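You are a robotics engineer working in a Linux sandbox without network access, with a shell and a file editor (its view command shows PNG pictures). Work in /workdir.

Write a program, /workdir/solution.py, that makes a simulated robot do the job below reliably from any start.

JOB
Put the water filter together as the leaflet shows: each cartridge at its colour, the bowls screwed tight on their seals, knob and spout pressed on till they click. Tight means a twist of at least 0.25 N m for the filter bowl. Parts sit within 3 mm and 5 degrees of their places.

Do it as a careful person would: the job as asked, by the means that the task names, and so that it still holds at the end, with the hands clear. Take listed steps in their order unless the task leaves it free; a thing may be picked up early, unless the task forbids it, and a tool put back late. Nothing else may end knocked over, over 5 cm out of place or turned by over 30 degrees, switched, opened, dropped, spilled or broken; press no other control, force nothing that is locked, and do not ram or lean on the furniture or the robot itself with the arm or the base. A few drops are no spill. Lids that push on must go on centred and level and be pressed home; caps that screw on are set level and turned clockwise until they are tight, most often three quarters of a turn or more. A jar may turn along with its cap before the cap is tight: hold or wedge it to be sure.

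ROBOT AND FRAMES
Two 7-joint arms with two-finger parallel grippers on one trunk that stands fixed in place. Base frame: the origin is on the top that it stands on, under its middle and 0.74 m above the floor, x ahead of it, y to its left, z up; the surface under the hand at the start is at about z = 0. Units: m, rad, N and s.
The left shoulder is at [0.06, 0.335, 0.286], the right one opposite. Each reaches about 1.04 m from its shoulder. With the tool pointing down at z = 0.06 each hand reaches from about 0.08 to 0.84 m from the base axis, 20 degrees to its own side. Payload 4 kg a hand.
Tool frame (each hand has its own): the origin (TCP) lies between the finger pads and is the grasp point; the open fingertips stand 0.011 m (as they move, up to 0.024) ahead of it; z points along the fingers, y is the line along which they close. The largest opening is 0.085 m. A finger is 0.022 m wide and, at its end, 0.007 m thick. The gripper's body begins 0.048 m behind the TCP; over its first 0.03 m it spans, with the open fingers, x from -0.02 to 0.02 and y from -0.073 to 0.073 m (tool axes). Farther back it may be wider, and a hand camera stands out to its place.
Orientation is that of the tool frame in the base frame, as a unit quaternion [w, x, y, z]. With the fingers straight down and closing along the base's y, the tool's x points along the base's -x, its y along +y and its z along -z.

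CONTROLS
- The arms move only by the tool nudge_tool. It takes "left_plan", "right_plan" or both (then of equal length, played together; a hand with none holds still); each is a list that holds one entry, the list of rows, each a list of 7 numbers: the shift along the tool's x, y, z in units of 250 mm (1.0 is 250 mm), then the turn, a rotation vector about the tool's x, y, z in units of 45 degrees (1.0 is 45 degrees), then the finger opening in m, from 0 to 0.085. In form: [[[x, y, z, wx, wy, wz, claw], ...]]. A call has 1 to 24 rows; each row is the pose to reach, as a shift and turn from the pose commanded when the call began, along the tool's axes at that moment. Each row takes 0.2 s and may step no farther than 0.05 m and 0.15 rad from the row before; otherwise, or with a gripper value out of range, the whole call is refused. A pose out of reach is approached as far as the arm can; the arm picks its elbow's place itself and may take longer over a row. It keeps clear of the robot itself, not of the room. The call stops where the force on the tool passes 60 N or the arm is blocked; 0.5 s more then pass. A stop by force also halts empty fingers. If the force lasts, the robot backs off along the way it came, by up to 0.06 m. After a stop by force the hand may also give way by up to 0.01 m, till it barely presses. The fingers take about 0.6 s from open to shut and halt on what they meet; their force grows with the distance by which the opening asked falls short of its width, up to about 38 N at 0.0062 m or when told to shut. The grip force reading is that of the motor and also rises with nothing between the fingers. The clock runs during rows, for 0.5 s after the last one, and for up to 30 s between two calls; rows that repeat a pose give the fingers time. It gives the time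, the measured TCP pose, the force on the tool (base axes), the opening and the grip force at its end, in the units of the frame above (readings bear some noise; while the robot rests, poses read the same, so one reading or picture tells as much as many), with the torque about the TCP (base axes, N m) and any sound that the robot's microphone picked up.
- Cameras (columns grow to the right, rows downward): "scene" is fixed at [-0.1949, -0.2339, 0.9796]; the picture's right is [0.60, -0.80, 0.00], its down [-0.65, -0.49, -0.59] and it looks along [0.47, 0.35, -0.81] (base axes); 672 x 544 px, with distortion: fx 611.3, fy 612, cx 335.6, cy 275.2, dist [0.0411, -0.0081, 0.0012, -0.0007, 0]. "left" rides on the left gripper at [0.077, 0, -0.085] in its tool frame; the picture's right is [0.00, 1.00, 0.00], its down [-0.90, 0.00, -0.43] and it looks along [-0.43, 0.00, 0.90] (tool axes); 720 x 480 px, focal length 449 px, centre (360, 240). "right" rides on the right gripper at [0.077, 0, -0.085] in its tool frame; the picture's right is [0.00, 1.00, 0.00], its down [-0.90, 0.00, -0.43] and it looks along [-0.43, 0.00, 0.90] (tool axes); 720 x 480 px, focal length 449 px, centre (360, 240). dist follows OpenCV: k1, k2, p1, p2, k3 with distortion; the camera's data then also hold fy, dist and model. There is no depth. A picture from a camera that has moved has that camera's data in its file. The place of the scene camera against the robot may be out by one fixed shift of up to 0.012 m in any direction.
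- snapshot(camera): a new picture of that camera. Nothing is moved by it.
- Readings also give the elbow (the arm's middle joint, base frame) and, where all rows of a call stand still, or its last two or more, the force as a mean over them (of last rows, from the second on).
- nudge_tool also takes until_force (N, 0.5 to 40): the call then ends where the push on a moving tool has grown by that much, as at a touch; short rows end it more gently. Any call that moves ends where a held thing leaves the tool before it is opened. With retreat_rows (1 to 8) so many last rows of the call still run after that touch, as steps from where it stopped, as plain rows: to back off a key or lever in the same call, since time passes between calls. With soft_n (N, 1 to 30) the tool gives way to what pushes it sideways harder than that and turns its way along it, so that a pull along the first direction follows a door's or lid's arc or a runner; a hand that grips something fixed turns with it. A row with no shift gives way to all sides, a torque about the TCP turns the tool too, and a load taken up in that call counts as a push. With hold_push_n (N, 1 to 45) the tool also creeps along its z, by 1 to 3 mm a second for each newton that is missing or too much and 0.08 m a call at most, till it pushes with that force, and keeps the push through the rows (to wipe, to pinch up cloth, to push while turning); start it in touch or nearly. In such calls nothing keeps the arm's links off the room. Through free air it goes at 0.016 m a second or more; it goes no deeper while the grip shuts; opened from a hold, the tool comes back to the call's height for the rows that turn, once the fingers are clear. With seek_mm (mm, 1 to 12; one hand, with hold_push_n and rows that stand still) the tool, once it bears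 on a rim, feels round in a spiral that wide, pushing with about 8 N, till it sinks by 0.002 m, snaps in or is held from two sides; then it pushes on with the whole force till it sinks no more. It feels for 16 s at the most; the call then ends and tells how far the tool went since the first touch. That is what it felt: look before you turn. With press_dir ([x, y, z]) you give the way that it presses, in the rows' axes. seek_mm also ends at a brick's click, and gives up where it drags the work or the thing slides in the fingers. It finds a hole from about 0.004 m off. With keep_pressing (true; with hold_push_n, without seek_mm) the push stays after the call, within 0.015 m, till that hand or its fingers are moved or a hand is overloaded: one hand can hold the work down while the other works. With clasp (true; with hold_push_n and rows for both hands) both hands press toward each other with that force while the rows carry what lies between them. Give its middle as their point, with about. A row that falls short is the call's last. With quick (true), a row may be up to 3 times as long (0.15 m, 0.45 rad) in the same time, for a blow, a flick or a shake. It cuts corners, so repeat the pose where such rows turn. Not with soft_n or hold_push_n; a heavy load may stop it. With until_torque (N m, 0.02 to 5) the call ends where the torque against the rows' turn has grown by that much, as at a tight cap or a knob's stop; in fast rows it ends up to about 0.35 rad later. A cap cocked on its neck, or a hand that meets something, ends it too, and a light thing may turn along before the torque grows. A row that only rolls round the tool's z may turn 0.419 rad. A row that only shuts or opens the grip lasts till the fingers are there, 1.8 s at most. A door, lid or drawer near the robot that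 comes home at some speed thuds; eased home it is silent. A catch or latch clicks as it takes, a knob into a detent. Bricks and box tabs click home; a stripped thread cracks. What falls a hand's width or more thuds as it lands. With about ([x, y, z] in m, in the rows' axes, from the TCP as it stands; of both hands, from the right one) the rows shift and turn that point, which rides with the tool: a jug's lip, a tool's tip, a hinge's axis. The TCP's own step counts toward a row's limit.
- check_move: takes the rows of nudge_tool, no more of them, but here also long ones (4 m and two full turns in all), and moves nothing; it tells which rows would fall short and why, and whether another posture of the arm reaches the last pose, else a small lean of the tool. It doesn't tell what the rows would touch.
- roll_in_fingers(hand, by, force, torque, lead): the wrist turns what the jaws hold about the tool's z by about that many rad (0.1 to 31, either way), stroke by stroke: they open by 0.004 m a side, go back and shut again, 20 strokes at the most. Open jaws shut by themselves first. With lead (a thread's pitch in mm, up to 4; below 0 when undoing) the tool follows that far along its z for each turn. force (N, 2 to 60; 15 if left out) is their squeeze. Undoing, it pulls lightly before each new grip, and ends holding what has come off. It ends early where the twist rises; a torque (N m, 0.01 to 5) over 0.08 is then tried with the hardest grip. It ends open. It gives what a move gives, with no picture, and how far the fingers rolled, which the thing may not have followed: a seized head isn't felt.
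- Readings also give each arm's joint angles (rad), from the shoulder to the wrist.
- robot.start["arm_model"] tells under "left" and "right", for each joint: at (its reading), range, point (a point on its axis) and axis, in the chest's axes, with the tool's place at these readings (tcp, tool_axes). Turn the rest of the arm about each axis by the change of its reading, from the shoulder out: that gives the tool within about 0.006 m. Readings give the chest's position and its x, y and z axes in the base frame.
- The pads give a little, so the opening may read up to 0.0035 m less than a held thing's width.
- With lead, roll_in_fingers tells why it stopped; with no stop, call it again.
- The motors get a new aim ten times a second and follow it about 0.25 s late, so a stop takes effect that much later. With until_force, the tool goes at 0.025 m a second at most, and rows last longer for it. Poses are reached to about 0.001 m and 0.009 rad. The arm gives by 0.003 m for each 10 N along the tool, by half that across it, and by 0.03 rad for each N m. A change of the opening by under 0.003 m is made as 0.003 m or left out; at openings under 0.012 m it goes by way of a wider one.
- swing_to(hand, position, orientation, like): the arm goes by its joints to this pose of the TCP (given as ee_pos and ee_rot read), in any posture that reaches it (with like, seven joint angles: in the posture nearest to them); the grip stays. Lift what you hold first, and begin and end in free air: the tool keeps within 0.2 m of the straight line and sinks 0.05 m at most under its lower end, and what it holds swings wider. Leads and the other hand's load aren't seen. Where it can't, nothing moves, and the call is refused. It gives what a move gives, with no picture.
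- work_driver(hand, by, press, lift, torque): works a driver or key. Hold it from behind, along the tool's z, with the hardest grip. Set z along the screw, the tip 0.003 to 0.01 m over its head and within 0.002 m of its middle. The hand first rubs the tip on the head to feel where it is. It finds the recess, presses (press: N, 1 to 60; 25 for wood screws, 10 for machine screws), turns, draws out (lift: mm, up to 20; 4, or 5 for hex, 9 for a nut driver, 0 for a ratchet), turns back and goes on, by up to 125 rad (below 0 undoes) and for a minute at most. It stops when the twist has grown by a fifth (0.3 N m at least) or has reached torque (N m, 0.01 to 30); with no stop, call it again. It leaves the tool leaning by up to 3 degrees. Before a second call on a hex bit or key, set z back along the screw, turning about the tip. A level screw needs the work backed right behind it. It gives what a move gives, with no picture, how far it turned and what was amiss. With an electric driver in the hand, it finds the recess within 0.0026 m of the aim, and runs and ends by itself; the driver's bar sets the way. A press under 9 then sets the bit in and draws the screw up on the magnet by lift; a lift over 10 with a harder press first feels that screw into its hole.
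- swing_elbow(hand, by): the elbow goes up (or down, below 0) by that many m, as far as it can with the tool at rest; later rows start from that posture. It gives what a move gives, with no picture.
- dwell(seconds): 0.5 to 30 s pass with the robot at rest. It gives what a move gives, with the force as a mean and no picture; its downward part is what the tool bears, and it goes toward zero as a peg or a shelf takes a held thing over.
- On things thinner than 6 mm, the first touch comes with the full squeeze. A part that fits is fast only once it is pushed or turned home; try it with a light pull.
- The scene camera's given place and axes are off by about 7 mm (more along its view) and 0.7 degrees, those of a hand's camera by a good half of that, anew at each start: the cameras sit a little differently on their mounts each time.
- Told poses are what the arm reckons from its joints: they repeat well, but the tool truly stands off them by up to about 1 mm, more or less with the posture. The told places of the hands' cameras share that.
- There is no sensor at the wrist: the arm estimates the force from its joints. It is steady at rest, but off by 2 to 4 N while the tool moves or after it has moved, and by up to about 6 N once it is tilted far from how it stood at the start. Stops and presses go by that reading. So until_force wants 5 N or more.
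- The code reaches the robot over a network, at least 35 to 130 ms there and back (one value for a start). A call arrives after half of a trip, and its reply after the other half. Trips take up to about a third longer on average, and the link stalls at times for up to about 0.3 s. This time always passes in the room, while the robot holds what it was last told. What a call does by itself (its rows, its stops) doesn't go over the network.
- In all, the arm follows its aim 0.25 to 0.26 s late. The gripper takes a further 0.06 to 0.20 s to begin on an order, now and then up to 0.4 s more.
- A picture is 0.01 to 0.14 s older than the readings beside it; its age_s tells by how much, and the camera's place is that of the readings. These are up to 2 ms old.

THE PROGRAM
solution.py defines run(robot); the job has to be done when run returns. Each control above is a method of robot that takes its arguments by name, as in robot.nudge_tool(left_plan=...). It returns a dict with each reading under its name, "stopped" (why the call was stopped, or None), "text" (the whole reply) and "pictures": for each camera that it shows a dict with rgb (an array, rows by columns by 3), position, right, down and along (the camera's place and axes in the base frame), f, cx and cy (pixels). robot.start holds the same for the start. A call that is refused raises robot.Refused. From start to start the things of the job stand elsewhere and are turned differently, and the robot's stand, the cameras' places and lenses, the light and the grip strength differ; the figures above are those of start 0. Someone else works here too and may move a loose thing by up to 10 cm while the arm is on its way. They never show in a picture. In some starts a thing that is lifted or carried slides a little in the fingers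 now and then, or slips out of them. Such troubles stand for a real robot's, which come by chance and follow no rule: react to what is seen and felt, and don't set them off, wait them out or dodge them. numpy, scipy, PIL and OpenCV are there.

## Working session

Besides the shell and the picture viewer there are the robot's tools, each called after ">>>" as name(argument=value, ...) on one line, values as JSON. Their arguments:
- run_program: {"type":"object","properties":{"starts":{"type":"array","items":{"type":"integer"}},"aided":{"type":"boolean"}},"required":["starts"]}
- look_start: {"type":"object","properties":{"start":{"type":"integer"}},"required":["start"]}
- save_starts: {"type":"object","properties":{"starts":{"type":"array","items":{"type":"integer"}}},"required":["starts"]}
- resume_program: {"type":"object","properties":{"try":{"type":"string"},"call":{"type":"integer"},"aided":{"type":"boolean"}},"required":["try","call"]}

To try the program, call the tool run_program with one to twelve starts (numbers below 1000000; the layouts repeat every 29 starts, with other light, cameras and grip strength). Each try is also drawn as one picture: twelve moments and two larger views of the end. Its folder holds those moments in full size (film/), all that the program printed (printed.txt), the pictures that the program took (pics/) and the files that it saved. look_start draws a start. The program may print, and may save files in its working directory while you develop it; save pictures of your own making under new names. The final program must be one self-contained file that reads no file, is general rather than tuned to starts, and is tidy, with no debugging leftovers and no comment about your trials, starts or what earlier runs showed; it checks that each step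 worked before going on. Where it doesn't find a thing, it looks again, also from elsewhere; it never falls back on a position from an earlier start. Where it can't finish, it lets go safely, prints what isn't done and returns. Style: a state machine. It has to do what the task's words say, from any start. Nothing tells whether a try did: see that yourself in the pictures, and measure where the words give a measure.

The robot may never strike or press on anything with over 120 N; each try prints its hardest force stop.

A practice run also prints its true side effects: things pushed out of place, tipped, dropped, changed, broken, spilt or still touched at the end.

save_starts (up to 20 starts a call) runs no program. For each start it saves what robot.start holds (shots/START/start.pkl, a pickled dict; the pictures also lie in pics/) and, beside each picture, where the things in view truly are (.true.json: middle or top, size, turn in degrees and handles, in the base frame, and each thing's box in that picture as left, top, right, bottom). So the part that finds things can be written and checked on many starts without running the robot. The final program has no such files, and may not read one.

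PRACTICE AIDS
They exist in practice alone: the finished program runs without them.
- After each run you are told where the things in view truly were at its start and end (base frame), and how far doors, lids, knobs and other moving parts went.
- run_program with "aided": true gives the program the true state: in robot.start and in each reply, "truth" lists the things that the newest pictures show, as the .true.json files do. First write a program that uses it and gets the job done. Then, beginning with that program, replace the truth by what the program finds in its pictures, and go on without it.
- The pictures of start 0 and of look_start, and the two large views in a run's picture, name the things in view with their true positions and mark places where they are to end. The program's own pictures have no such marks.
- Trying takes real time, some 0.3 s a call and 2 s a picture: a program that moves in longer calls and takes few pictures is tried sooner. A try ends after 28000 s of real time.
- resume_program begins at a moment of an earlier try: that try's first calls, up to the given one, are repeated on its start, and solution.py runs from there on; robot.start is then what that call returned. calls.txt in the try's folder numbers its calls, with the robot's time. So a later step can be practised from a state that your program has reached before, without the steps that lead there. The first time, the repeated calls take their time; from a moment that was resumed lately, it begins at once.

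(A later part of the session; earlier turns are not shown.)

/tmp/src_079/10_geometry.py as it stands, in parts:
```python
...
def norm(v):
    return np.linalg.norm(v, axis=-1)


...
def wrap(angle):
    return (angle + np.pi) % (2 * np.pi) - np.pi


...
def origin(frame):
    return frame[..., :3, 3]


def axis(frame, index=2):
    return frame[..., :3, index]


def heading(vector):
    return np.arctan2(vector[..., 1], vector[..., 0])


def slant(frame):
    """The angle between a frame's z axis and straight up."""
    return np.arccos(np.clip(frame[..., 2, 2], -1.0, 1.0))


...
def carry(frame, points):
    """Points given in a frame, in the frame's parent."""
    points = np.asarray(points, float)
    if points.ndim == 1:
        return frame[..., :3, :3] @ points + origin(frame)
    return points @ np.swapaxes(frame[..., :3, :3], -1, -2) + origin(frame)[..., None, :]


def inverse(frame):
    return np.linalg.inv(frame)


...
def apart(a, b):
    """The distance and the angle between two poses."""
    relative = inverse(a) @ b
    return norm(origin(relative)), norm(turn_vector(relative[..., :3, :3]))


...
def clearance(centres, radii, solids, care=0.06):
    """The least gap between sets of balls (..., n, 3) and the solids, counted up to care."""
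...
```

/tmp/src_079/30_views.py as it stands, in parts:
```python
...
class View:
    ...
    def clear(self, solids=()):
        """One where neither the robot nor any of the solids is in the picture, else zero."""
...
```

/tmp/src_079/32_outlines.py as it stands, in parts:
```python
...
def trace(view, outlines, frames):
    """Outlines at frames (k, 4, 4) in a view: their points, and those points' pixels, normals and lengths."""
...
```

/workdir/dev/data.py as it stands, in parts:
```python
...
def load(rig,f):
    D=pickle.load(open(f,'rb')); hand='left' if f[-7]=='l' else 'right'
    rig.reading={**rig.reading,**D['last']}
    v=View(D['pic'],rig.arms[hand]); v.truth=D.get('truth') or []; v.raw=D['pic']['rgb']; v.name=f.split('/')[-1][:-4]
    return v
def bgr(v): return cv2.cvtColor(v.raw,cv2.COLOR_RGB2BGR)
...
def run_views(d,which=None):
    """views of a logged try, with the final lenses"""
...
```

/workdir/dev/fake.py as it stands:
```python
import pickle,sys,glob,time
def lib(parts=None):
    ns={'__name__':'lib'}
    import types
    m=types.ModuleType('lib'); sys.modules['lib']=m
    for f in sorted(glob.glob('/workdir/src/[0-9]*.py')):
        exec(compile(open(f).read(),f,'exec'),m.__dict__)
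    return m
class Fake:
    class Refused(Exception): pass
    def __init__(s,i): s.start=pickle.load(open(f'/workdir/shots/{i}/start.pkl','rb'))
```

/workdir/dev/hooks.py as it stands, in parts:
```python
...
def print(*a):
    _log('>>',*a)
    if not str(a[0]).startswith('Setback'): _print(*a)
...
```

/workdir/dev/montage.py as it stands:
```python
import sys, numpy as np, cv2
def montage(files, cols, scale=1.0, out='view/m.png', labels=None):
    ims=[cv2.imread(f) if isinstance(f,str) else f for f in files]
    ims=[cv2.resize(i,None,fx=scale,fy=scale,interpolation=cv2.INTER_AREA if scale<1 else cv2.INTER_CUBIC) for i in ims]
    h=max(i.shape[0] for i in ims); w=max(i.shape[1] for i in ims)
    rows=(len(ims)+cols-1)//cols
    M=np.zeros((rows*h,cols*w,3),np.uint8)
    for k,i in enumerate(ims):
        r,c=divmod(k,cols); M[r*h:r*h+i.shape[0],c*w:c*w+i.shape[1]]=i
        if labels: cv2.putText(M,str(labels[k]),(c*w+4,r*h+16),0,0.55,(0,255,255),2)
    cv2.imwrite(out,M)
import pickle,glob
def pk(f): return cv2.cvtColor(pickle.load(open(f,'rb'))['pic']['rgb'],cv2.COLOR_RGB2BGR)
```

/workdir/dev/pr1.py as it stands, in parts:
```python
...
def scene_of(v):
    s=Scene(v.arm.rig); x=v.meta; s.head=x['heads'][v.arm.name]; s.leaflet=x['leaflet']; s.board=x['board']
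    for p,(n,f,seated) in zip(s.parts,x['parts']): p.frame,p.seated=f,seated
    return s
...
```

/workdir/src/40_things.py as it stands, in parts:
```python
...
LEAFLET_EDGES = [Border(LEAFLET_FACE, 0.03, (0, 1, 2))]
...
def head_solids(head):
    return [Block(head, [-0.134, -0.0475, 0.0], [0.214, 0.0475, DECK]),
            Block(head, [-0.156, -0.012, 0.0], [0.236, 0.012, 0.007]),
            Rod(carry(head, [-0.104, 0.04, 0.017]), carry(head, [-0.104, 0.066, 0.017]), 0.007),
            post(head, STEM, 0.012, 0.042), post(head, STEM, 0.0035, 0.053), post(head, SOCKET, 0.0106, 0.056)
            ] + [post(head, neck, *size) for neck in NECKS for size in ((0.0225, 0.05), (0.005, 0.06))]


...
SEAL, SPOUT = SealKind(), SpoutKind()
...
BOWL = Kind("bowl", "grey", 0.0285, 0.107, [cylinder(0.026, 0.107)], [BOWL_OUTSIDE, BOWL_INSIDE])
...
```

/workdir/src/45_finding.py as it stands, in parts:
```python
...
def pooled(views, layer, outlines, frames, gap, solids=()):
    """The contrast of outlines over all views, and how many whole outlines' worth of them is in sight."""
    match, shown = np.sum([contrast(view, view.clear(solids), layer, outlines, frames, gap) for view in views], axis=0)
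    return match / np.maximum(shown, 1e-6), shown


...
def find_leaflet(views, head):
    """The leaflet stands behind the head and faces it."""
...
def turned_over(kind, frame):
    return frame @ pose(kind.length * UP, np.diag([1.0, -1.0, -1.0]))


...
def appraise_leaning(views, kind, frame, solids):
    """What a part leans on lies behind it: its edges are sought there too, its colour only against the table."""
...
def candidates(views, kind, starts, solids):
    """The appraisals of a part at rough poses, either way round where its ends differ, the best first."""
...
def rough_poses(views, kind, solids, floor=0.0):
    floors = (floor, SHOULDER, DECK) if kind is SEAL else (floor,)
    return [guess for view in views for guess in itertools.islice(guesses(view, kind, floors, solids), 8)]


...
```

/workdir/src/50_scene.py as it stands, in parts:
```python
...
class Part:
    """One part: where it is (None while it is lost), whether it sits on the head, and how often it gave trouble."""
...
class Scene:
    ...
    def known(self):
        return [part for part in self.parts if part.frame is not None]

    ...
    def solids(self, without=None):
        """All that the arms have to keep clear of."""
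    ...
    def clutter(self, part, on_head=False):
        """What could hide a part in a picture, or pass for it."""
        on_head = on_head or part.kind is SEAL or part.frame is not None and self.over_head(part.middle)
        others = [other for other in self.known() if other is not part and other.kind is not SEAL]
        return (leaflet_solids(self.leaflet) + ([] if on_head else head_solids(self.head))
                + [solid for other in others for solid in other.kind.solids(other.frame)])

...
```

```bash
cd /workdir/dev; cat ../src/30_views.py; grep -n "def leaflet_solids" -A14 ../src/40_things.py; grep -n "def head_solids" -A10 ../src/40_things.py; cat > pr5.py <<'E'
from pr1 import *
V=list(run_views('086_start568',(146,147,148,149,150,151))); s=scene_of(V[0]); cl=s.clutter(Part(BOWL)); ims=[]
f=candidates(V[3:5],BOWL,rough_poses(V[3:5],BOWL,cl),cl)[0][1]
for v in V:
    im=bgr(v); _,px,_,l=trace(v,BOWL.outline,f[None]); [cv2.circle(im,tuple(int(a) for a in q),2,(0,0,255),-1) for q in px[0][l[0]>0]]
    im[v.clear(cl)==0]//=2; ims.append(im)
for pr in ((0,1),(3,4),(2,3),(4,5)):
    print(pr,[(round(float(m),2),(carry(g,BOWL.middle)*1000).round().tolist(),round(np.degrees(slant(g)))) for m,g in (appraise_leaning([V[i] for i in pr],BOWL,e,cl) for e in (f,turned_over(BOWL,f)))])
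print([round(float(clearance(carry(f,BOWL.core),BOWL.radius,[q],care=0.1)),3) for q in cl])
m=np.vstack([np.hstack(ims[i:i+3]) for i in (0,3)]); cv2.imwrite('../view/m.png',cv2.resize(m,None,fx=.7,fy=.7,interpolation=cv2.INTER_AREA))
E
python pr5.py
```

```text
# ---------------------------------------------------------------- pictures

def sample(image, pixels):
    """The picture's values at any stack of pixels; zero outside."""
    flat = np.clip(pixels.reshape(-1, 2), -9.0, 9999.0).astype(np.float32)
    grid = np.resize(flat, (len(flat) // 512 + 1, 512, 2))
    values = cv2.remap(image, grid, None, cv2.INTER_LINEAR)
    return values.reshape((-1,) + image.shape[2:])[:len(flat)].reshape(pixels.shape[:-1] + image.shape[2:])


def finger_hulls(opening):
    """Corner points, in the tool's frame, of the fingers and the links that carry them."""
    tip, half = fingertip(opening), opening / 2
    pad = [(0.0115, half + out, tip - back) for out in (-0.001, 0.0085) for back in (-0.001, 0.04)]
    heel = [(0.0135, half + out, tip - back)
            for out, back in ((0.0, 0.036), (0.009, 0.012), (0.024, 0.04), (0.0, 0.05))]
    link = [(0.02, half + 0.026, tip - 0.036), (0.02, half - 0.004, tip - 0.036), (0.02, 0.005, -0.062),
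            (0.02, 0.075, -0.055)]
    return [np.array([(a * x, b * y, z) for x, y, z in hull for a in (-1, 1)])
            for hull in (pad, heel, link) for b in (-1, 1)]


def colour_layers(rgb):
    """Brightness against the table's wood, and for each colour how far each pixel has it (0 to 1)."""
    red, green, blue = np.moveaxis(np.log(rgb), 2, 0)
    tints = np.dstack([red - blue, red + blue - 2 * green, (red + green + blue) / 3])
    wooden = (tints[::4, ::4, 0] > 0.38) & (np.abs(tints[::4, ::4, 1]) < 0.2)
    wood = np.median(tints[::4, ::4][wooden], axis=0) if wooden.sum() > 200 else np.float32([0.57, 0.0, 4.6])
    neutral = float(np.clip(wood[0] - 0.4, 0.1, 0.3))
    cold = (wood[0] - tints[..., 0]) / (wood[0] - neutral)
    purple, light = tints[..., 1] - wood[1], tints[..., 2] - wood[2]
    pigment = (1 - cold) * np.exp(light)
    layers = {"red": ramp(purple, 0.15, 0.45) * ramp(-cold, 0.0, 0.3),
              "green": ramp(-purple, 0.2, 0.6) * ramp(green - red, -0.05, 0.1)}
    layers["blue"] = ramp(blue - red + neutral, 0.22, 0.45) * (1 - layers["green"])
    plain = 1 - np.max(list(layers.values()), axis=0)
    layers["grey"] = plain * ramp(cold, 0.2, 0.55) * ramp(pigment, 0.6, 0.35)
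    layers["bright"] = ramp(light, -1.2, 1.2)
    glint = cv2.morphologyEx(blue, cv2.MORPH_TOPHAT, cv2.getStructuringElement(cv2.MORPH_ELLIPSE, (15, 15)))
    layers["streak"] = ramp(glint, 0.15, 0.5) * ramp(layers["grey"], 0.0, 0.4)
    return light, layers


class View:
    """One picture of a hand's camera."""

    def __init__(self, picture, arm):
        axes = Rotation.from_matrix(np.array([picture[key] for key in ("right", "down", "along")]).T).as_matrix()
        self.told, self.arm, self.tool, self.opening = pose(picture["position"], axes), arm, arm.tool, arm.width
        self.focal, self.centre = picture["f"], np.array([picture["cx"], picture["cy"]]) - 0.5
        self.robot = MAST + [arm.chain.pedestal()] + arm.other.chain.solids(arm.other.joints)
        self.rgb = cv2.GaussianBlur(picture["rgb"].astype(np.float32), (0, 0), 0.7)
        self.light, self.layers = colour_layers(cv2.GaussianBlur(self.rgb, (0, 0), 0.7) + 6)

    @property
    def camera(self):
        return self.told @ self.arm.lens

    def move(self, change):
        """Takes the view over into another measure of the room."""
        self.told, self.tool = change @ self.told, change @ self.tool

    def pixels(self, seen):
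        """The pixels of points given in the camera's frame."""
        return seen[..., :2] / np.maximum(seen[..., 2:], 0.005) * self.focal + self.centre

    def project(self, points):
        return self.pixels(carry(inverse(self.camera), points))

    def at_height(self, pixels, height):
        """The points at that height that the pixels show."""
        rays = np.column_stack([(pixels - self.centre) / self.focal, np.ones(len(pixels))]) @ self.camera[:3, :3].T
        return origin(self.camera) + rays * (height - self.camera[2, 3]) / np.minimum(rays[:, 2:], -0.05)

    def clear(self, solids=()):
        """One where neither the robot nor any of the solids is in the picture, else zero."""
        mask = np.ones(self.light.shape, np.float32)
        hulls = [carry(self.tool, hull) for hull in finger_hulls(self.opening)]
        for hull in hulls + [solid.corners() for solid in self.robot + list(solids)]:
            seen = carry(inverse(self.camera), hull)
            front, behind = seen[seen[:, 2] > 0.01], seen[seen[:, 2] <= 0.01]
            shares = (front[:, None, 2:] - 0.01) / (front[:, None, 2:] - behind[:, 2:])
            seen = np.vstack([front, (front[:, None] + shares * (behind - front[:, None])).reshape(-1, 3)])
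            if len(seen):
                cv2.fillConvexPoly(mask, cv2.convexHull(np.clip(self.pixels(seen), -3e4, 3e4).astype(np.int32)), 0.0)
        return cv2.erode(mask, np.ones((7, 7), np.uint8), borderValue=0.0)

    def shows(self, points, margin):
        """Which of the points are in the picture with that much around them."""
        room = cv2.distanceTransform(self.clear().astype(np.uint8), cv2.DIST_L2, 3)
        return sample(room, self.project(points)) * norm(points - origin(self.camera)) > margin * self.focal

48:def leaflet_solids(leaflet):
49-    """The two leaves of the folded card."""
50-    return [Block(leaflet @ pose([0.0, side * 0.0965, 0.0], turn([side * 0.349, 0.0, 0.0])),
51-                  [-0.215, -0.008, 0.0], [0.215, 0.008, 0.287]) for side in (-1, 1)]
52-
53-
54-class Kind:
55-    """A kind of part: its size, its looks and the ways it can rest on a flat top."""
56-
57-    def __init__(self, name, layer, radius, length, outline, details=()):
58-        self.name, self.layer, self.radius, self.length = name, layer, radius, length
59-        self.outline, self.details = list(outline), list(details) or list(outline)
60-        self.rough = [cylinder(radius, length, 12)]
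61-        self.middle, self.gap = length / 2 * UP, 0.004
62-        self.core = np.outer(np.linspace(0.15, 0.85, 5), length * UP)
35:def head_solids(head):
36-    return [Block(head, [-0.134, -0.0475, 0.0], [0.214, 0.0475, DECK]),
37-            Block(head, [-0.156, -0.012, 0.0], [0.236, 0.012, 0.007]),
38-            Rod(carry(head, [-0.104, 0.04, 0.017]), carry(head, [-0.104, 0.066, 0.017]), 0.007),
39-            post(head, STEM, 0.012, 0.042), post(head, STEM, 0.0035, 0.053), post(head, SOCKET, 0.0106, 0.056)
40-            ] + [post(head, neck, *size) for neck in NECKS for size in ((0.0225, 0.05), (0.005, 0.06))]
41-
42-
43-def board_solids(board):
44-    return [Block(board, [-0.118, -0.036, 0.0], [0.182, 0.036, BOARD_TOP]), post(board, HOLDER, 0.01, 0.032)
45-            ] + [post(board, boss, *size) for boss in BOSSES for size in ((0.0256, SHOULDER), (0.0212, 0.025))]
(0, 1) [(0.61, [433.0, 21.0, 29.0], 90), (0.57, [431.0, 19.0, 26.0], 89)]
(3, 4) [(0.82, [434.0, 23.0, 29.0], 91), (0.77, [432.0, 17.0, 28.0], 89)]
(2, 3) [(0.44, [434.0, 19.0, 31.0], 91), (0.43, [433.0, 13.0, 32.0], 87)]
(4, 5) [(0.46, [433.0, 21.0, 30.0], 91), (0.38, [432.0, 17.0, 29.0], 89)]
[-0.026, 0.1, 0.005, 0.044, 0.1, 0.088, 0.097, 0.055, 0.1, 0.1, 0.053, 0.071, 0.032, 0.05, 0.1, 0.057, 0.037, 0.1, 0.099, 0.1, 0.1, 0.1, 0.1, 0.1, 0.1, 0.1, 0.1, 0.1]
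```

View /workdir/view/m.png

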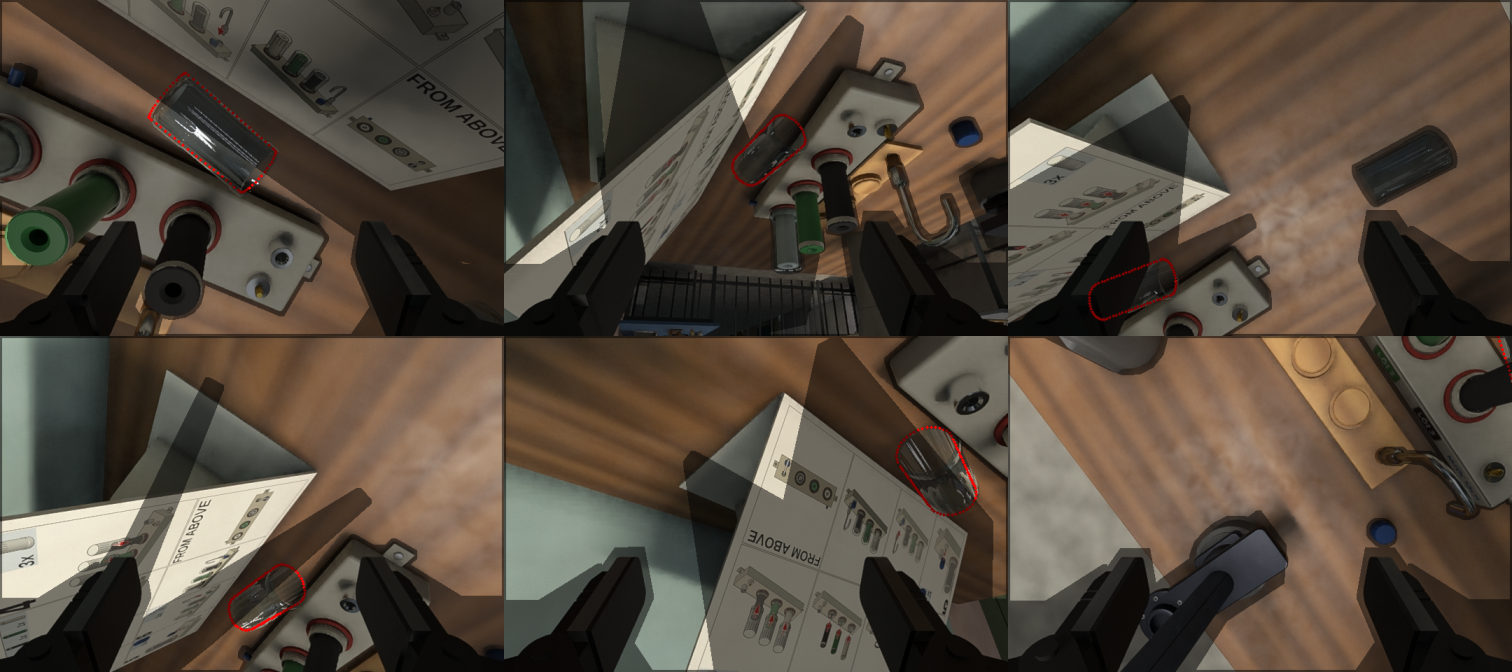

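```bash
cd /workdir/dev; cat > lf1.py <<'E'
from data import *
import sys
M=pickle.load(open(glob.glob('/workdir/runs/086_start568*')[0]+'/meta.pkl','rb'))
last=None
for i,x in enumerate(M):
    for t in x['truth']:
        if 'leaflet' in t['name']:
            k=(tuple(np.round(t['centre'],3)),t['yaw'])
            if k!=last: print(i,x['state'],k,None if x['leaflet'] is None else (origin(x['leaflet']).round(3),np.degrees(heading(axis(x['leaflet'],0))).round()))
            last=k
print(origin(M[-1]['leaflet']).round(3),np.degrees(heading(axis(M[-1]['leaflet'],0))).round())
print('all aided runs: estimate against truth')
E=[]
for f in sorted(glob.glob('/workdir/runs/0[5-8]*/meta.pkl')):
    M=pickle.load(open(f,'rb')); T=[t for x in M for t in x['truth'] if 'leaflet' in t['name']]
    if T and M[-1]['leaflet'] is not None:
        L=M[-1]['leaflet']; e=carry(inverse(L),T[0]['centre'])[:2]; mv=norm(np.array(T[-1]['centre'])-T[0]['centre'])
        E.append((f.split('/')[-2],(e*1000).round().tolist(),round(float(np.degrees(wrap(heading(axis(L,0))-np.radians(T[0]['yaw'])))),1),round(1000*mv)))
print(len(E)); 
for e in sorted(E,key=lambda e:-norm(np.array(e[1])))[:14]: print(e)
print('moved',[e for e in E if e[3]>3])
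E
python lf1.py; grep -n "LEAFLET_EDGES" -A5 ../src/40_things.py | head -20
```

```text
0 survey ((np.float64(0.538), np.float64(0.022), np.float64(0.133)), -98.0) None
135 search ((np.float64(0.539), np.float64(0.022), np.float64(0.133)), -98.0) (array([ 0.537,  0.026, -0.001]), np.float64(-98.0))
146 search ((np.float64(0.578), np.float64(0.026), np.float64(0.133)), -95.0) (array([ 0.537,  0.026, -0.001]), np.float64(-98.0))
[ 0.537  0.026 -0.001] -98.0
all aided runs: estimate against truth
88
('060_start454', [8.0, 8.0], 0.0, 0)
('063_start484', [2.0, 10.0], 0.0, 4)
('061_start459', [3.0, -9.0], 0.2, 0)
('087_start572', [-8.0, -5.0], -0.3, 0)
('062_start472', [-1.0, -9.0], 0.0, 0)
('086_start562', [-3.0, 8.0], 0.0, 1)
('062_start473', [-8.0, 2.0], 0.2, 0)
('063_start479', [-6.0, 5.0], -0.5, 0)
('060_start452', [7.0, -3.0], 0.1, 0)
('061_start462', [-7.0, -3.0], 0.1, 0)
('062_start471', [7.0, -3.0], -0.1, 0)
('086_start569', [-2.0, -7.0], 0.1, 0)
('059_start423', [5.0, -5.0], -0.6, 0)
('063_start483', [6.0, 3.0], -0.5, 0)
moved [('063_start484', [2.0, 10.0], 0.0, 4), ('064_start488', [-5.0, 0.0], -0.1, 5), ('086_start558', [4.0, -2.0], 0.5, 5), ('086_start559', [6.0, -2.0], 0.8, 7), ('086_start568', [4.0, 1.0], -0.4, 40)]
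28:LEAFLET_EDGES = [Border(LEAFLET_FACE, 0.03, (0, 1, 2))]
29-
30-
31-def post(frame, place, radius, height, foot=0.0):
32-    return Rod(carry(frame, place + foot * UP), carry(frame, place + height * UP), radius)
33-
```

```bash
cd /workdir; grep -v "swing\|refit\|TOUCH" runs/086_start568/log.txt | awk '/#135/{f=1} f{print}' | cut -c1-160 | head -40; cat dev/o_drop.py dev/o_d4.py; for n in 558 559; do grep -c FORCED runs/086_start$n/log.txt; done
```

```text
1212.5 bring  #135
1215.5   !! thud None 
1215.5    FORCED SLIP at [329.0, -233.0, 245.0]
1215.5 >> Setback in bring: forced.
1215.5    LOSE bowl err [-1.1, 0.5, 0.5] tilt 90/90 yawerr 0
1215.5 recover  #135
1216.3 search  #135
1221.0    LEAN bowl 2 0.66 err [0.1, 4.5, -6.2] tilt 98/110 yawerr 30
1221.0    LEAN bowl 2 0.62 err [0.5, 1.8, -7.0] tilt 87/110 yawerr -153
1221.0    LEAN bowl 2 0.62 err [0.5, 2.5, -8.7] tilt 84/110 yawerr -153
1221.0    LEAN bowl 2 0.67 err [0.4, 5.5, -5.4] tilt 94/110 yawerr 29
1221.0    LEAN bowl 2 0.54 err [-3.4, -21.5, 10.6] tilt 21/110 yawerr -118
1221.0    LEAN bowl 2 0.51 err [-3.6, -17.1, 4.2] tilt 161/110 yawerr 66
1230.5    LEAN bowl 2 0.67 err [1.0, -5.3, 14.2] tilt 137/110 yawerr -161
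1230.5    LEAN bowl 2 0.67 err [2.1, -1.4, 11.4] tilt 43/110 yawerr 20
1230.5    LEAN bowl 2 0.60 err [-5.3, -16.5, -0.5] tilt 167/110 yawerr 55
1230.5    LEAN bowl 2 0.72 err [1.3, 3.3, -6.5] tilt 63/110 yawerr 25
1230.5    LEAN bowl 2 0.76 err [0.8, 0.8, -0.8] tilt 110/110 yawerr -155
1230.5    LEAN bowl 2 0.54 err [-5.1, -19.0, 10.2] tilt 12/110 yawerr -129
1230.5    lost []
1230.5 examine [bowl at the white neck] #139
1243.6    LEAN bowl 2 0.79 err [0.8, 0.1, 1.2] tilt 110/110 yawerr -155
1243.6    LEAN bowl 2 0.72 err [2.3, 4.4, 2.9] tilt 69/110 yawerr 25
1243.6    LEAN bowl 2 0.79 err [0.8, 0.1, 1.2] tilt 110/110 yawerr -155
1243.6    measure 2 0.79 
1243.6    err [0.8, 0.1, 1.2] tilt 110/110 yawerr -155
1243.6 plan  #141
1243.6    right hold [-10.0, 0.0, 91.0] tilt -60 on head cpu 0.3
1243.6 pick  #141
1264.3    offset [-0.7, 2.0, -0.0] err [0.1, 2.1, 1.2] tilt 110/110 yawerr -155
1269.1    feel short 0.8 z 39.8
1271.4    width 0.0556 36.0
1271.4 bring  #142
1277.3 lower  #142
1277.3    hand ['r'] expected err [1.1, -0.9, 0.0] tilt 1/1 fitted err [0.2, -1.2, 0.1] tilt 1/1
1289.3    feel short 10.9 z 139.8
1291.4 check  #143
1291.4 screw [bowl at the white neck] #143
1297.7    feel short 0.8 z 139.0
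1348.1   roll 12.008 None z 133.9 
# forced slips: (kind name, when); when: 'lift', a share of the carry, or 'over'
import os as _os
_DROPS=[('spout','lift'),('spout',0.5),('spout','over'),('knob',0.5),('knob','over'),('bowl',0.5),('bowl','over'),('white','over'),('black',0.7),('seal',0.6),('seal','over'),('green',0.4)]
_S['drop']=None
_run2=run
def run(robot):
    p=robot.start['pictures']['scene']['rgb']
    _S['drop']=list(_DROPSEL(robot))
    _run2(robot)
def _slip(job):
    arm=job.move.arm; _S['drop'].pop(0); arm.load=NO_LOAD; arm.grip(HANDLING[job.step.kind].opening+0.01); _log('   FORCED SLIP at',_mm(origin(arm.tool),0)); raise Slip('forced')
def _due(job): return _S['drop'] and _S['drop'][0][0] in job.step.kind.name
_bring=Job.bring
def bring(self):
    if _due(self):
        w=_S['drop'][0][1]; arm=self.move.arm
        if w=='lift': _slip(self)
        if w!='over':
            def play(path,*a,**k):
                del arm.play; Arm.play(arm,path[:max(int(len(path)*w),1)],*a,**k); _slip(self)
            def swing(posture):
                del arm.swing; Arm.swing(arm,arm.joints+w*(posture-arm.joints)); _slip(self)
            self.park(arm.other); arm.play=play; arm.swing=swing
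            try: return _bring(self)
            finally: arm.__dict__.pop('play',None); arm.__dict__.pop('swing',None)
    return _bring(self)
Job.bring=bring
_lower=Job.lower
def lower(self):
    if _due(self): _slip(self)
    return _lower(self)
Job.lower=lower
import os as _os,re as _re,random as _rd
_n=int((_re.findall(r'start(\d+)',_os.getcwd()) or [0])[0])
_r=_rd.Random(_n)
_DROPSEL=lambda r:[(k,_r.choice(['lift',0.15,0.3,0.45,0.6,0.75])) for k in ('white','green','black','bowl','bowl','bowl')]
_DROPSEL=lambda r:[(k,_r.choice(['lift',0.15,0.3,0.45,0.6,0.75])) for k in ('cartridge','cartridge','cartridge','bowl','bowl','bowl')]
ONLY=lambda q:q.kind not in(KNOB,SPOUT)
MOST_TRIES=14
def choose(self):
    return self.finish if self.rig.reading['clock']>3400 else _choose(self)
Job.choose=choose
def look(self,*a,**k):
    if _S['state']=='search' and _S.get('looks',0)>90: raise Setback('dev cap')
    r=_look(self,*a,**k)
    if _S['state']=='search': _S['looks']=_S.get('looks',0)+1
    return r
Job.look=look
_due0=_due
def _due(job): return _due0(job) and job.step.name not in _S.setdefault('had',[])
_slip0=_slip
def _slip(job): _S['had'].append(job.step.name); _slip0(job)
_wrap('look_for_bowl')
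_al=appraise_leaning
def appraise_leaning(views,kind,frame,solids):
    r=_al(views,kind,frame,solids)
    if r[0]>0.5: _log('   LEAN',kind.name,len(views),'%.2f'%r[0],_err(kind,r[1]))
    return r
6
6
```

```bash
cd /workdir; grep -v "swing\|refit\|TOUCH\|LEAN" runs/086_start568/log.txt | awk '/screw \[bowl at the white neck\] #143/{f=1} f{print}' | cut -c1-160 | head -40; sed -n 15,30p src/40_things.py; sed -n 60,148p src/40_things.py; cat src/32_outlines.py
```

```text
1291.4 screw [bowl at the white neck] #143
1297.7    feel short 0.8 z 139.0
1348.1   roll 12.008 None z 133.9 
1388.5   roll 6.318 the twist at the wrist rose to the torque asked for z 131.3 
1396.3    feel short 7.4 z 170.8
1397.2 examine [bowl at the green neck] #143
1404.2    measure 2 0.83 
1404.2    err [-1.0, 0.4, 0.5] tilt 90/90 yawerr 0
1404.2 plan  #145
1404.2    right hold [-10.0, 0.0, 91.0] tilt -60 on head cpu 0.2
1404.2 pick  #145
1421.0    offset [-0.2, 0.5, 0.0] err [-1.2, 0.9, 0.5] tilt 90/90 yawerr 0
1426.9    feel short 0.5 z 39.0
1429.5    width 0.0564 39.0
1429.5 bring  #146
1436.5   !! thud None 
1436.5    FORCED SLIP at [441.0, -22.0, 369.0]
1436.5 >> Setback in bring: forced.
1436.5    LOSE bowl err [-1.2, 0.9, 0.5] tilt 90/90 yawerr 0
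1436.5 recover  #146
1437.3 search  #146
1587.0    LOSE bowl err [-0.6, 1.4, 0.5] tilt 90/90 yawerr -0
1587.0    lost ['bowl', 'bowl']
1587.0 finish  #171
1598.2 >> Not done: bowl at the green neck, bowl at the black neck, finding the bowl, finding the bowl.
    return Turned([(radius, 0.0), (radius, height), (0.0, height)], count, creases=(1,), only=(1,), place=place)


def neck_rims(creases):
    return [Turned([(0.0222, 0.05), (0.0203, 0.05), (0.0203, DECK)], 48, creases, (1,), neck) for neck in NECKS]


HEAD_BODY = [rectangle((-0.134, -0.0475), (0.214, 0.0475), 0.025, spacing=0.025)]
HEAD_CIRCLES = neck_rims((1,)) + [disc(STEM, 0.012, 0.042), disc(SOCKET, 0.0106, 0.056)]
HEAD_STAGES = [(neck_rims(()), "bright", 0.012), (neck_rims(()), "bright", 0.006), (neck_rims((1,)), "bright", 0.003),
               (HEAD_CIRCLES, None, 0.0012), (HEAD_CIRCLES, None, 0.001)]
BOARD_EDGES = [rectangle((-0.118, -0.036), (0.182, 0.036), BOARD_TOP)] + [disc(boss, 0.0212, 0.025) for boss in BOSSES]
LEAFLET_FACE = [(-0.21, 0, 0.265), (-0.21, -0.0965, 0), (0.21, -0.0965, 0), (0.21, 0, 0.265)]
LEAFLET_EDGES = [Border(LEAFLET_FACE, 0.03, (0, 1, 2))]


        self.rough = [cylinder(radius, length, 12)]
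        self.middle, self.gap = length / 2 * UP, 0.004
        self.core = np.outer(np.linspace(0.15, 0.85, 5), length * UP)
        self.rods = [(np.zeros(3), length * UP, radius)]
        self.rests = np.concatenate([pose(self.middle)[None], self.lying(12, np.pi)]) @ pose(-self.middle)
        self.stagings = np.concatenate([self.rests[:1], self.lying(6) @ pose(-self.middle)])

    def lying(self, count, sweep=2 * np.pi):
        """Poses of the part's middle as it lies on its side, x upward."""
        return pose(self.radius * UP, spin(np.arange(count) * sweep / count) @ lean(-np.pi / 2))

    def stages(self, reach):
        """How to fit the part from that far off: by its colour where it has only one, else by all its edges at once."""
        coarse = (self.outline, self.layer) if self.layer in ("red", "blue") else (self.details, None)
        return [(*coarse, reach), (*coarse, max(reach / 2.5, 0.002)),
                (self.details, None, 0.0015), (self.details, None, 0.001)]

    def solids(self, frame):
        return [Rod(carry(frame, a), carry(frame, b), radius) for a, b, radius in self.rods]

    def balls(self):
        """Balls that fill the part."""
        return np.array([[*point, radius] for a, b, radius in self.rods for point in
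                         np.linspace(a + 0.7 * radius * unit(b - a), b - 0.7 * radius * unit(b - a), 4)])

    def lowest(self, frame):
        balls = self.balls()
        return np.min(carry(frame, balls[:, :3])[:, 2] - balls[:, 3])

    def set_on(self, frame, spot):
        """The frame, tilted as it is, at which the part touches the table over a spot."""
        return shifted(frame, spot - carry(frame, self.middle) * [1, 1, 0] - self.lowest(frame) * UP)


class SealKind(Kind):
    WALL = 0.0268

    def __init__(self):
        section = [(0.0244, 0.005), (0.0244, 0.0), (0.0293, 0.0), (0.0293, 0.005), (0.0244, 0.005), (0.0244, 0.0)]
        super().__init__("seal", "red", 0.0293, 0.005, [Turned(section, 48, only=(1, 2, 3, 4))])
        self.rough, self.gap = [Turned(section, 12, only=(1, 2, 3, 4))], 0.002
        corners = self.WALL * axis(spin(np.arange(13) * np.pi / 6), 0) + self.middle
        self.core, self.rods = corners[1:], [(a, b, 0.0026) for a, b in zip(corners, corners[1:])]
        tilts = np.concatenate([np.eye(3)[None], spin(np.arange(8) * np.pi / 4) @ lean(0.35)])
        self.rests = pose(self.middle, tilts) @ pose(-self.middle)
        self.stagings = self.rests[:1]

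    def balls(self):
        return np.column_stack([self.core, np.full(len(self.core), 0.003)])


class SpoutKind(Kind):
    """The spout; its gooseneck reaches out along x. The tube mirrors the table but for a bright streak."""

    def __init__(self):
        bend = np.array([(0, 52), (0, 67), (0, 82), (0, 97), (0, 112), (0.4, 121), (4, 132), (11.2, 140), (20.6, 145),
                         (31, 146.6), (42, 146.3), (52.9, 142), (59.6, 132), (60.5, 121), (60.5, 105)]) / 1000
        line = np.insert(CubicSpline(np.arange(len(bend)), bend)(np.linspace(0, len(bend) - 1, 43)), 1, 0.0, axis=1)
        boss = Turned([(0.0, 0.0205), (0.0087, 0.0205), (0.0087, 0.045), (0.0037, 0.0505)], 24)
        streak = Tube(np.vstack([0.003 * UP, 0.027 * UP, line[::3]]), 0.002)
        super().__init__("spout", "streak", 0.0085, 0.151, [streak], [Tube(line, 0.0037), boss])
        self.line, self.rough, self.core, self.middle, self.gap = line, [streak], line[::6], line[8], 0.002
        self.rods = [(np.zeros(3), 0.0205 * UP, 0.004), (0.0205 * UP, 0.05 * UP, 0.0085)]
        self.rods += [(line[a], line[b], 0.0045) for a, b in itertools.pairwise((0, 15, 21, 27, 33, 37, 42))]
        self.rests = np.concatenate([self.lying(48) @ pose([-0.0025, 0, 0], lean(-0.05) @ spin(side * np.pi / 2))
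                                     for side in (-1, 1)]) @ pose(-self.middle)
        self.stagings = self.rests[::8]


def cartridge_kind(colour):
    """A cartridge is the same at both ends: a bore with a bevel, and a white collar."""
    end = np.array([(0.0, 3.0), (5.5, 3.0), (8.4, 0.0), (17.0, 0.0), (18.0, 1.6), (18.0, 8.6), (17.7, 20.0)]) / 1000
    creases = (1, 2, 3, 10, 11, 12) + (() if colour == "white" else (4, 5, 8, 9))
    body = Turned(np.vstack([end, end[::-1] * [1, -1] + [0.0, 0.104]]), 32, creases)
    layer = "green" if colour == "green" else "grey"
    return Kind(f"{colour} cartridge", layer, 0.018, 0.104, [cylinder(0.0177, 0.104)], [body])


SEAL, SPOUT = SealKind(), SpoutKind()
CARTRIDGES = {colour: cartridge_kind(colour) for colour in ("white", "green", "black")}
KNOB_PROFILE = [(0.0, 0.0), (0.0135, 0.0), (0.0135, 0.023), (0.012, 0.025), (0.0, 0.025)]
KNOB = Kind("knob", "blue", 0.0137, 0.025, [Turned(KNOB_PROFILE)], [Turned(KNOB_PROFILE, creases=(1, 3))])
BOWL_OUTSIDE = Turned([(0.0, 0.0), (0.029, 0.0), (0.029, 0.012), (0.0275, 0.015), (0.0275, 0.072), (0.0281, 0.074),
                       (0.0281, 0.1025), (0.0225, 0.107), (0.0, 0.107)])
BOWL_INSIDE = Turned([(0.0, 0.0), (0.0244, 0.0), (0.0244, 0.099), (0.019, 0.104), (0.0, 0.104)],
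                     creases=(1,), clear=True)
BOWL = Kind("bowl", "grey", 0.0285, 0.107, [cylinder(0.026, 0.107)], [BOWL_OUTSIDE, BOWL_INSIDE])
CYLINDERS = [*CARTRIDGES.values(), BOWL]

# ---------------------------------------------------------------- outlines
# An outline, seen from eyes (k, 1, 3) given in its own frame, returns its points, their outward directions and the
# stretch of outline that each stands for, which is nil where the point is hidden.

BATCH = 1000


class Turned:
    """A body turned about z. Its profile lists (radius, height) with the material on the left.

    The corners listed as creases show where both their faces do, or from all sides if the body is clear.
    """

    def __init__(self, profile, count=40, creases=(), only=None, place=(0.0, 0.0, 0.0), clear=False):
        self.profile, self.place, self.clear = np.array(profile, float), np.array(place, float), clear
        steps = np.diff(self.profile, axis=0)
        self.normals = unit(steps[:, ::-1] * [1, -1])
        self.radial = axis(spin((np.arange(count) + 0.5) * 2 * np.pi / count), 0)
        convex = np.sum(self.normals[:-1] * steps[1:], axis=1) < 0
        self.rims = [(i + 1, convex[i], i + 1 in creases) for i in range(len(convex)) if only is None or i + 1 in only]
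        counts = np.round(norm(steps) / self.profile[:, 0].max() * count / 8).astype(int)
        self.walls = [(i, n) for i, n in enumerate(counts) if n and abs(self.normals[i, 0]) > 0.5 and only is None]

    def __call__(self, eyes):
        eyes, pieces = eyes - self.place, []
        for i, convex, crease in self.rims:
            points = self.profile[i, 0] * self.radial + self.profile[i, 1] * UP
            faces = [across * self.radial + upward * UP for across, upward in self.normals[i - 1:i + 1]]
            first, second = (np.sum(face * (eyes - points), axis=-1) > 0 for face in faces)
            shown = (first ^ second) & convex | (first & second | self.clear) & crease
            stretch = np.cross(UP, self.radial) * 2 * np.pi * self.profile[i, 0] / len(points)
            pieces.append((points, sum(faces), stretch * shown[..., None]))
        for i, count in self.walls:
            step, (across, upward) = (self.profile[i + 1] - self.profile[i]) / count, self.normals[i]
            radii, heights = (self.profile[i] + np.outer(np.arange(count) + 0.5, step)).T[..., None]
            offset = self.profile[i] @ self.normals[i] - upward * eyes[..., 2]
            cosine = offset / (across * norm(eyes[..., :2]) + 1e-12)
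            for side in (-1, 1):
                angle = heading(eyes) + side * np.arccos(np.clip(cosine, -1, 1))
                radial = np.stack([np.cos(angle), np.sin(angle), 0 * angle], axis=-1)
                stretch = (step[0] * radial + step[1] * UP) * (np.abs(cosine) < 1)[..., None]
                pieces.append((radii * radial + heights * UP, radial * across, stretch))
        points, outward, stretch = joined(pieces)
        return points + self.place, outward, stretch


class Tube:
    """A bent tube along a line of points."""

    def __init__(self, line, radius):
        self.middles, self.steps, self.radius = (line[1:] + line[:-1]) / 2, np.diff(line, axis=0), radius

    def __call__(self, eyes):
        across = unit(np.cross(self.steps, self.middles - eyes))
        return joined([(self.middles + side * self.radius * across, side * across, self.steps) for side in (-1, 1)])


class Border:
    """The straight edges of a flat face, given by its corners."""

    def __init__(self, corners, spacing=0.012, sides=None):
        corners, pieces = np.array(corners, float), []
        for i in range(len(corners)) if sides is None else sides:
            edge = corners[(i + 1) % len(corners)] - corners[i]
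            count = math.ceil(norm(edge) / spacing)
            points = corners[i] + np.outer((np.arange(count) + 0.5) / count, edge)
            pieces.append((points[None], corners[i] + edge / 2 - corners.mean(axis=0), edge / count))
        self.piece = joined(pieces)

    def __call__(self, eyes):
        return joined([(self.piece[0] + 0 * eyes, *self.piece[1:])])


def joined(pieces):
    return tuple(np.concatenate(arrays, axis=1) for arrays in zip(*(np.broadcast_arrays(*piece) for piece in pieces)))


def cylinder(radius, length, count=40, **options):
    return Turned([(0.0, 0.0), (radius, 0.0), (radius, length), (0.0, length)], count, **options)


def rectangle(low, high, height, **options):
    return Border([(low[0], low[1], height), (high[0], low[1], height), (high[0], high[1], height),
                   (low[0], high[1], height)], **options)


def trace(view, outlines, frames):
    """Outlines at frames (k, 4, 4) in a view: their points, and those points' pixels, normals and lengths."""
    relative = inverse(view.camera) @ frames
    points, outward, stretch = joined([outline(origin(inverse(relative))[:, None]) for outline in outlines])
    seen, rotation = carry(relative, points), np.swapaxes(relative[:, :3, :3], 1, 2)
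    plane = np.cross(stretch @ rotation, seen)
    plane *= np.sign(np.sum(plane * (outward @ rotation), axis=-1))[..., None]
    lengths = norm(plane[..., :2]) * view.focal / np.maximum(seen[..., 2], 0.005) ** 2 * (seen[..., 2] > 0.02)
    return points, view.pixels(seen), unit(plane[..., :2]), lengths


def contrast(view, clear, layer, outlines, frames, gap):
    """How much of each outline has the colour inside and not outside, and how much of it is in sight, as shares."""
    if len(frames) > BATCH:
        return np.hstack([contrast(view, clear, layer, outlines, frames[i:i + BATCH], gap)
                          for i in range(0, len(frames), BATCH)])
    _, pixels, normals, lengths = trace(view, outlines, frames)
    step = normals * np.maximum(gap * view.focal / norm(origin(frames) - origin(view.camera)), 1.5)[:, None, None]
    shown = lengths * sample(clear, pixels + step) / np.maximum(lengths.sum(axis=1, keepdims=True), 1e-9)
    match = sample(view.layers[layer], pixels - step) * (1 - sample(view.layers[layer], pixels + step))
    return (shown * match).sum(axis=1), shown.sum(axis=1)


class Sighting:
    """The edges of a view within reach of an outline: those of a colour's layer, or without one, any."""

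    def __init__(self, view, clear, layer, outlines, frame, reach):
        points, pixels, normals, lengths = (item[0] for item in trace(view, outlines, frame[None]))
        shown = (lengths > 0.05) & (sample(clear, pixels) > 0.99)
        self.view, self.points, self.pixels, self.normals = view, points[shown], pixels[shown], normals[shown]
        self.weights = np.minimum(lengths[shown], 6.0) / 6.0
        self.span = max(reach * view.focal / np.median(norm(carry(frame, points) - origin(view.camera))), 2.0)
        count = round(2 * min(self.span, 60.0))
        offsets = np.arange(-count - 2, count + 3) / 2
        beside = np.multiply.outer([-1.0, 0.0, 1.0], self.normals[:, ::-1] * [1, -1])
        places = (self.pixels + beside)[:, :, None] + offsets[:, None] * self.normals[:, None]
        lines = sample(view.layers[layer] if layer else view.rgb, places).mean(axis=0)
        drop = lines[:, :-2] - lines[:, 2:]
        strength = drop / 0.06 if layer else norm(drop) / (1.5 + 0.035 * lines[:, 1:-1].mean(axis=2))
        before, here, after = strength[:, :-2], strength[:, 1:-1], strength[:, 2:]
        self.peaks = np.where((here >= before) & (here > after), here, 0.0).astype(np.float32)
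        between_samples = 0.25 * (before - after) / np.minimum(before - 2 * here + after, -1e-6)
        self.offsets = offsets[2:-2] + np.clip(between_samples, -0.25, 0.25)

    def shifts(self, frame):
        """How far each point of the outline moves outward, in pixels, when it is put at that frame."""
        return np.sum((self.view.project(carry(frame, self.points)) - self.pixels) * self.normals, axis=1)

    def strongest(self):
        """For each point, the offset of the likeliest edge, and whether there is one."""
        merit = self.peaks * (self.peaks > 1) / (1 + (self.offsets / self.span) ** 2)
        best = (np.arange(len(merit)), merit.argmax(axis=1))
        return self.offsets[best], merit[best] > 0

    def votes(self, shifts, blur):
        """How much of the outline lies on edges for each row of shifts, give or take that many pixels."""
        spread = gaussian_filter1d(ramp(self.peaks, 0.6, 2.0), 2 * blur, axis=1, mode="constant") * 5 * blur
        table = np.pad(np.tanh(1.3 * spread), ((0, 0), (1, 1))) * self.weights[:, None].astype(np.float32)
        columns = np.clip(2 * shifts + table.shape[1] / 2, 0, table.shape[1] - 1).astype(np.int32)
        return table.ravel()[columns + np.arange(len(table), dtype=np.int32) * table.shape[1]].sum(axis=1)


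def moved(frame, change):
    """The frame shifted and turned by six numbers along its own axes."""
    return frame @ pose(change[:3], turn(change[3:]))


def hunt(sightings, slopes, state):
    """The step from a state that lays most of the outlines on edges: a swarm of tries that draws ever closer."""
    weight = sum(sighting.weights.sum() for sighting in sightings)
    stiffness = sum(slope.T * sighting.weights @ slope / sighting.span ** 2
                    for sighting, slope in zip(sightings, slopes))
    chance, steps = np.random.default_rng(0), np.zeros((1, len(state)))
    for width in (0.45, 0.2, 0.12, 0.07, 0.04):
        precision = stiffness / weight * len(state) / (2 * width) ** 2 + np.eye(len(state)) / (2 * width)
        spread = np.linalg.cholesky(np.linalg.inv(precision))
        tries = np.resize(steps, (2000, len(state))) + chance.normal(size=(2000, len(state))) @ spread.T
        steps = np.vstack([steps, tries]).astype(np.float32)
        merit = sum(sighting.votes(steps @ slope.T.astype(np.float32), max(0.4 * width * sighting.span, 0.8))
                    for sighting, slope in zip(sightings, slopes))
        steps = steps[np.argsort(0.01 * weight * np.sum((state + steps) ** 2, axis=1) - merit)[:60]]
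    return steps[0]


def fit(views, stages, frame, play, solids=(), calibrate=False):
    """Lays outlines on the edges of views. Play says how far the frame may be off along and about its own axes.

    Each stage is outlines, a layer (or None) and a reach in m. Returns the frame and the share of the outline in
    sight that lies on an edge. With calibrate, the way the camera sits on its mount is fitted as well.
    """
    arm, clears = views[0].arm, [view.clear(solids) for view in views]
    play = np.append(play, [0.006] * 3 + [0.01] * 3 if calibrate else [0.0] * 6)
    basis, lens, state, share = np.diag(play)[:, play > 0], arm.lens, np.zeros(np.count_nonzero(play)), 0.0

    def placed(values):
        change = basis @ values
        arm.lens = moved(lens, change[6:])
        return moved(frame, change[:6])

    def shifts(values):
        current = placed(values)
        return np.concatenate([sighting.shifts(current) for sighting in sightings])

    def slopes():
        nearby = np.column_stack([shifts(state + 1e-3 * step) for step in np.eye(len(state))])
        return (nearby - shifts(state)[:, None]) / 1e-3

    for outlines, layer, reach in stages:
        sightings = [Sighting(view, clear, layer, outlines, placed(state), reach) for view, clear in zip(views, clears)]
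        sizes = [len(sighting.points) for sighting in sightings]
        offsets, hits = (np.concatenate(items) for items in zip(*(sighting.strongest() for sighting in sightings)))
        if hits.sum() < 8:
            return placed(0 * state), 0.0
        if layer is None and reach > 0.002:
            state = state + hunt(sightings, np.split(slopes(), np.cumsum(sizes)[:-1]), state)
            continue
        weights = np.concatenate([sighting.weights for sighting in sightings])
        scale = np.repeat([sighting.span for sighting in sightings], sizes) / 4
        for _ in range(5):
            miss, slope = shifts(state) - offsets, slopes()
            trust = weights * hits / (scale ** 2 + miss ** 2)
            curvature = slope.T * trust @ slope + np.eye(len(state))
            state = state - np.linalg.solve(curvature, slope.T @ (trust * miss) + state)
        share = np.sum(weights * hits * (np.abs(shifts(state) - offsets) < 2.5 * scale)) / weights.sum()
    return placed(state), share
```

```bash
cd /workdir/dev; cat > lf2.py <<'E'
from pr1 import *
from multiprocessing import Pool
import random
def job(a):
    d,pr=a; V=list(run_views(d,pr)); s=scene_of(V[0])
    if s.leaflet is None: return None
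    so=head_solids(s.head)+[q for p in s.known() for q in p.kind.solids(p.frame) if p.kind is not SEAL]
    t0=time.time(); L=find_leaflet(V,s.head); t0=time.time()-t0
    if L is None: return (d,pr,None)
    m,sh=pooled(V,'grey',LEAFLET_EDGES,np.stack([s.leaflet,L]),0.012,head_solids(s.head)[:1])
    return (d,pr,m.round(2).tolist(),sh.round(2).tolist(),(origin(inverse(s.leaflet)@L)*1000).round().tolist(),round(np.degrees(apart(s.leaflet,L)[1])),round(t0,1))
if __name__=='__main__':
    with Pool(4) as P:
        for r in P.imap(job,[('086_start568',(i,i+1)) for i in range(146,170)]):
            if r and r[2]: print(r)
        J=[]
        for f in sorted(glob.glob('/workdir/runs/08[67]*/meta.pkl')+glob.glob('/workdir/runs/06[45]*/meta.pkl')):
            M=pickle.load(open(f,'rb'))
            J+=[(f.split('/')[-2],(i,i+1)) for i in range(len(M)-1) if M[i]['state']==M[i+1]['state']=='search' and '568' not in f]
        random.Random(1).shuffle(J); print(len(J))
        R=[r for r in P.map(job,J[:300]) if r and r[2]]
        print(len(R)); 
        for r in sorted(R,key=lambda r:r[2][0]-r[2][1])[:16]: print(r)
E
time python lf2.py
```

```text
('086_start568', (146, 147), [0.2, 0.14], [0.79, 0.61], [105.0, 46.0, 1.0], 4, 0.3)
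('086_start568', (147, 148), [0.16, 0.51], [1.01, 0.81], [114.0, 49.0, 1.0], 7, 0.3)
('086_start568', (148, 149), [0.03, 0.41], [0.95, 1.1], [-8.0, 39.0, 1.0], 3, 0.3)
('086_start568', (150, 151), [0.01, 0.54], [0.79, 0.72], [11.0, 42.0, 1.0], 4, 0.3)
('086_start568', (152, 153), [0.07, 0.73], [0.38, 0.39], [-46.0, 37.0, 1.0], 4, 0.3)
('086_start568', (153, 154), [0.07, 0.73], [0.38, 0.4], [-45.0, 36.0, -0.0], 4, 0.4)
467
84
('086_start565', (97, 98), [0.07, 0.81], [0.56, 0.43], [-89.0, 10.0, -0.0], 1, 0.3)
('064_start485', (72, 73), [0.4, 0.79], [0.57, 0.35], [37.0, -85.0, 1.0], 3, 0.3)
('064_start485', (73, 74), [0.26, 0.63], [0.94, 0.62], [38.0, -85.0, 1.0], 3, 0.3)
('064_start488', (72, 73), [0.48, 0.84], [0.47, 0.32], [10.0, 6.0, 2.0], 1, 0.1)
('064_start485', (74, 75), [0.37, 0.7], [1.05, 0.64], [30.0, -85.0, 1.0], 3, 0.2)
('064_start485', (75, 76), [0.55, 0.85], [0.54, 0.29], [27.0, -85.0, 1.0], 3, 0.1)
('064_start486', (89, 90), [0.3, 0.59], [0.76, 0.42], [225.0, -37.0, 0.0], 2, 0.1)
('064_start488', (109, 110), [0.37, 0.6], [0.71, 0.7], [10.0, 7.0, 2.0], 1, 0.5)
('064_start475', (109, 110), [0.35, 0.58], [1.16, 0.32], [41.0, -78.0, 1.0], 5, 0.3)
('064_start487', (113, 114), [0.55, 0.73], [0.34, 0.36], [6.0, 7.0, -0.0], 0, 0.2)
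('086_start565', (82, 83), [0.57, 0.74], [0.64, 0.54], [-44.0, 0.0, -0.0], 1, 0.3)
('086_start560', (88, 89), [0.32, 0.49], [0.31, 0.32], [5.0, 4.0, 0.0], 13, 0.1)
('086_start565', (89, 90), [0.52, 0.67], [0.55, 0.52], [-28.0, 3.0, 1.0], 1, 0.3)
('064_start475', (108, 109), [0.31, 0.46], [1.31, 0.53], [51.0, -79.0, 1.0], 5, 0.3)
('086_start561', (65, 66), [0.36, 0.51], [0.19, 0.44], [-200.0, -95.0, 0.0], 19, 0.3)
('086_start564', (171, 172), [0.48, 0.63], [0.72, 0.73], [26.0, -0.0, -1.0], 0, 0.4)
real	0m39.413s
user	1m11.628s
sys	0m4.940s
```

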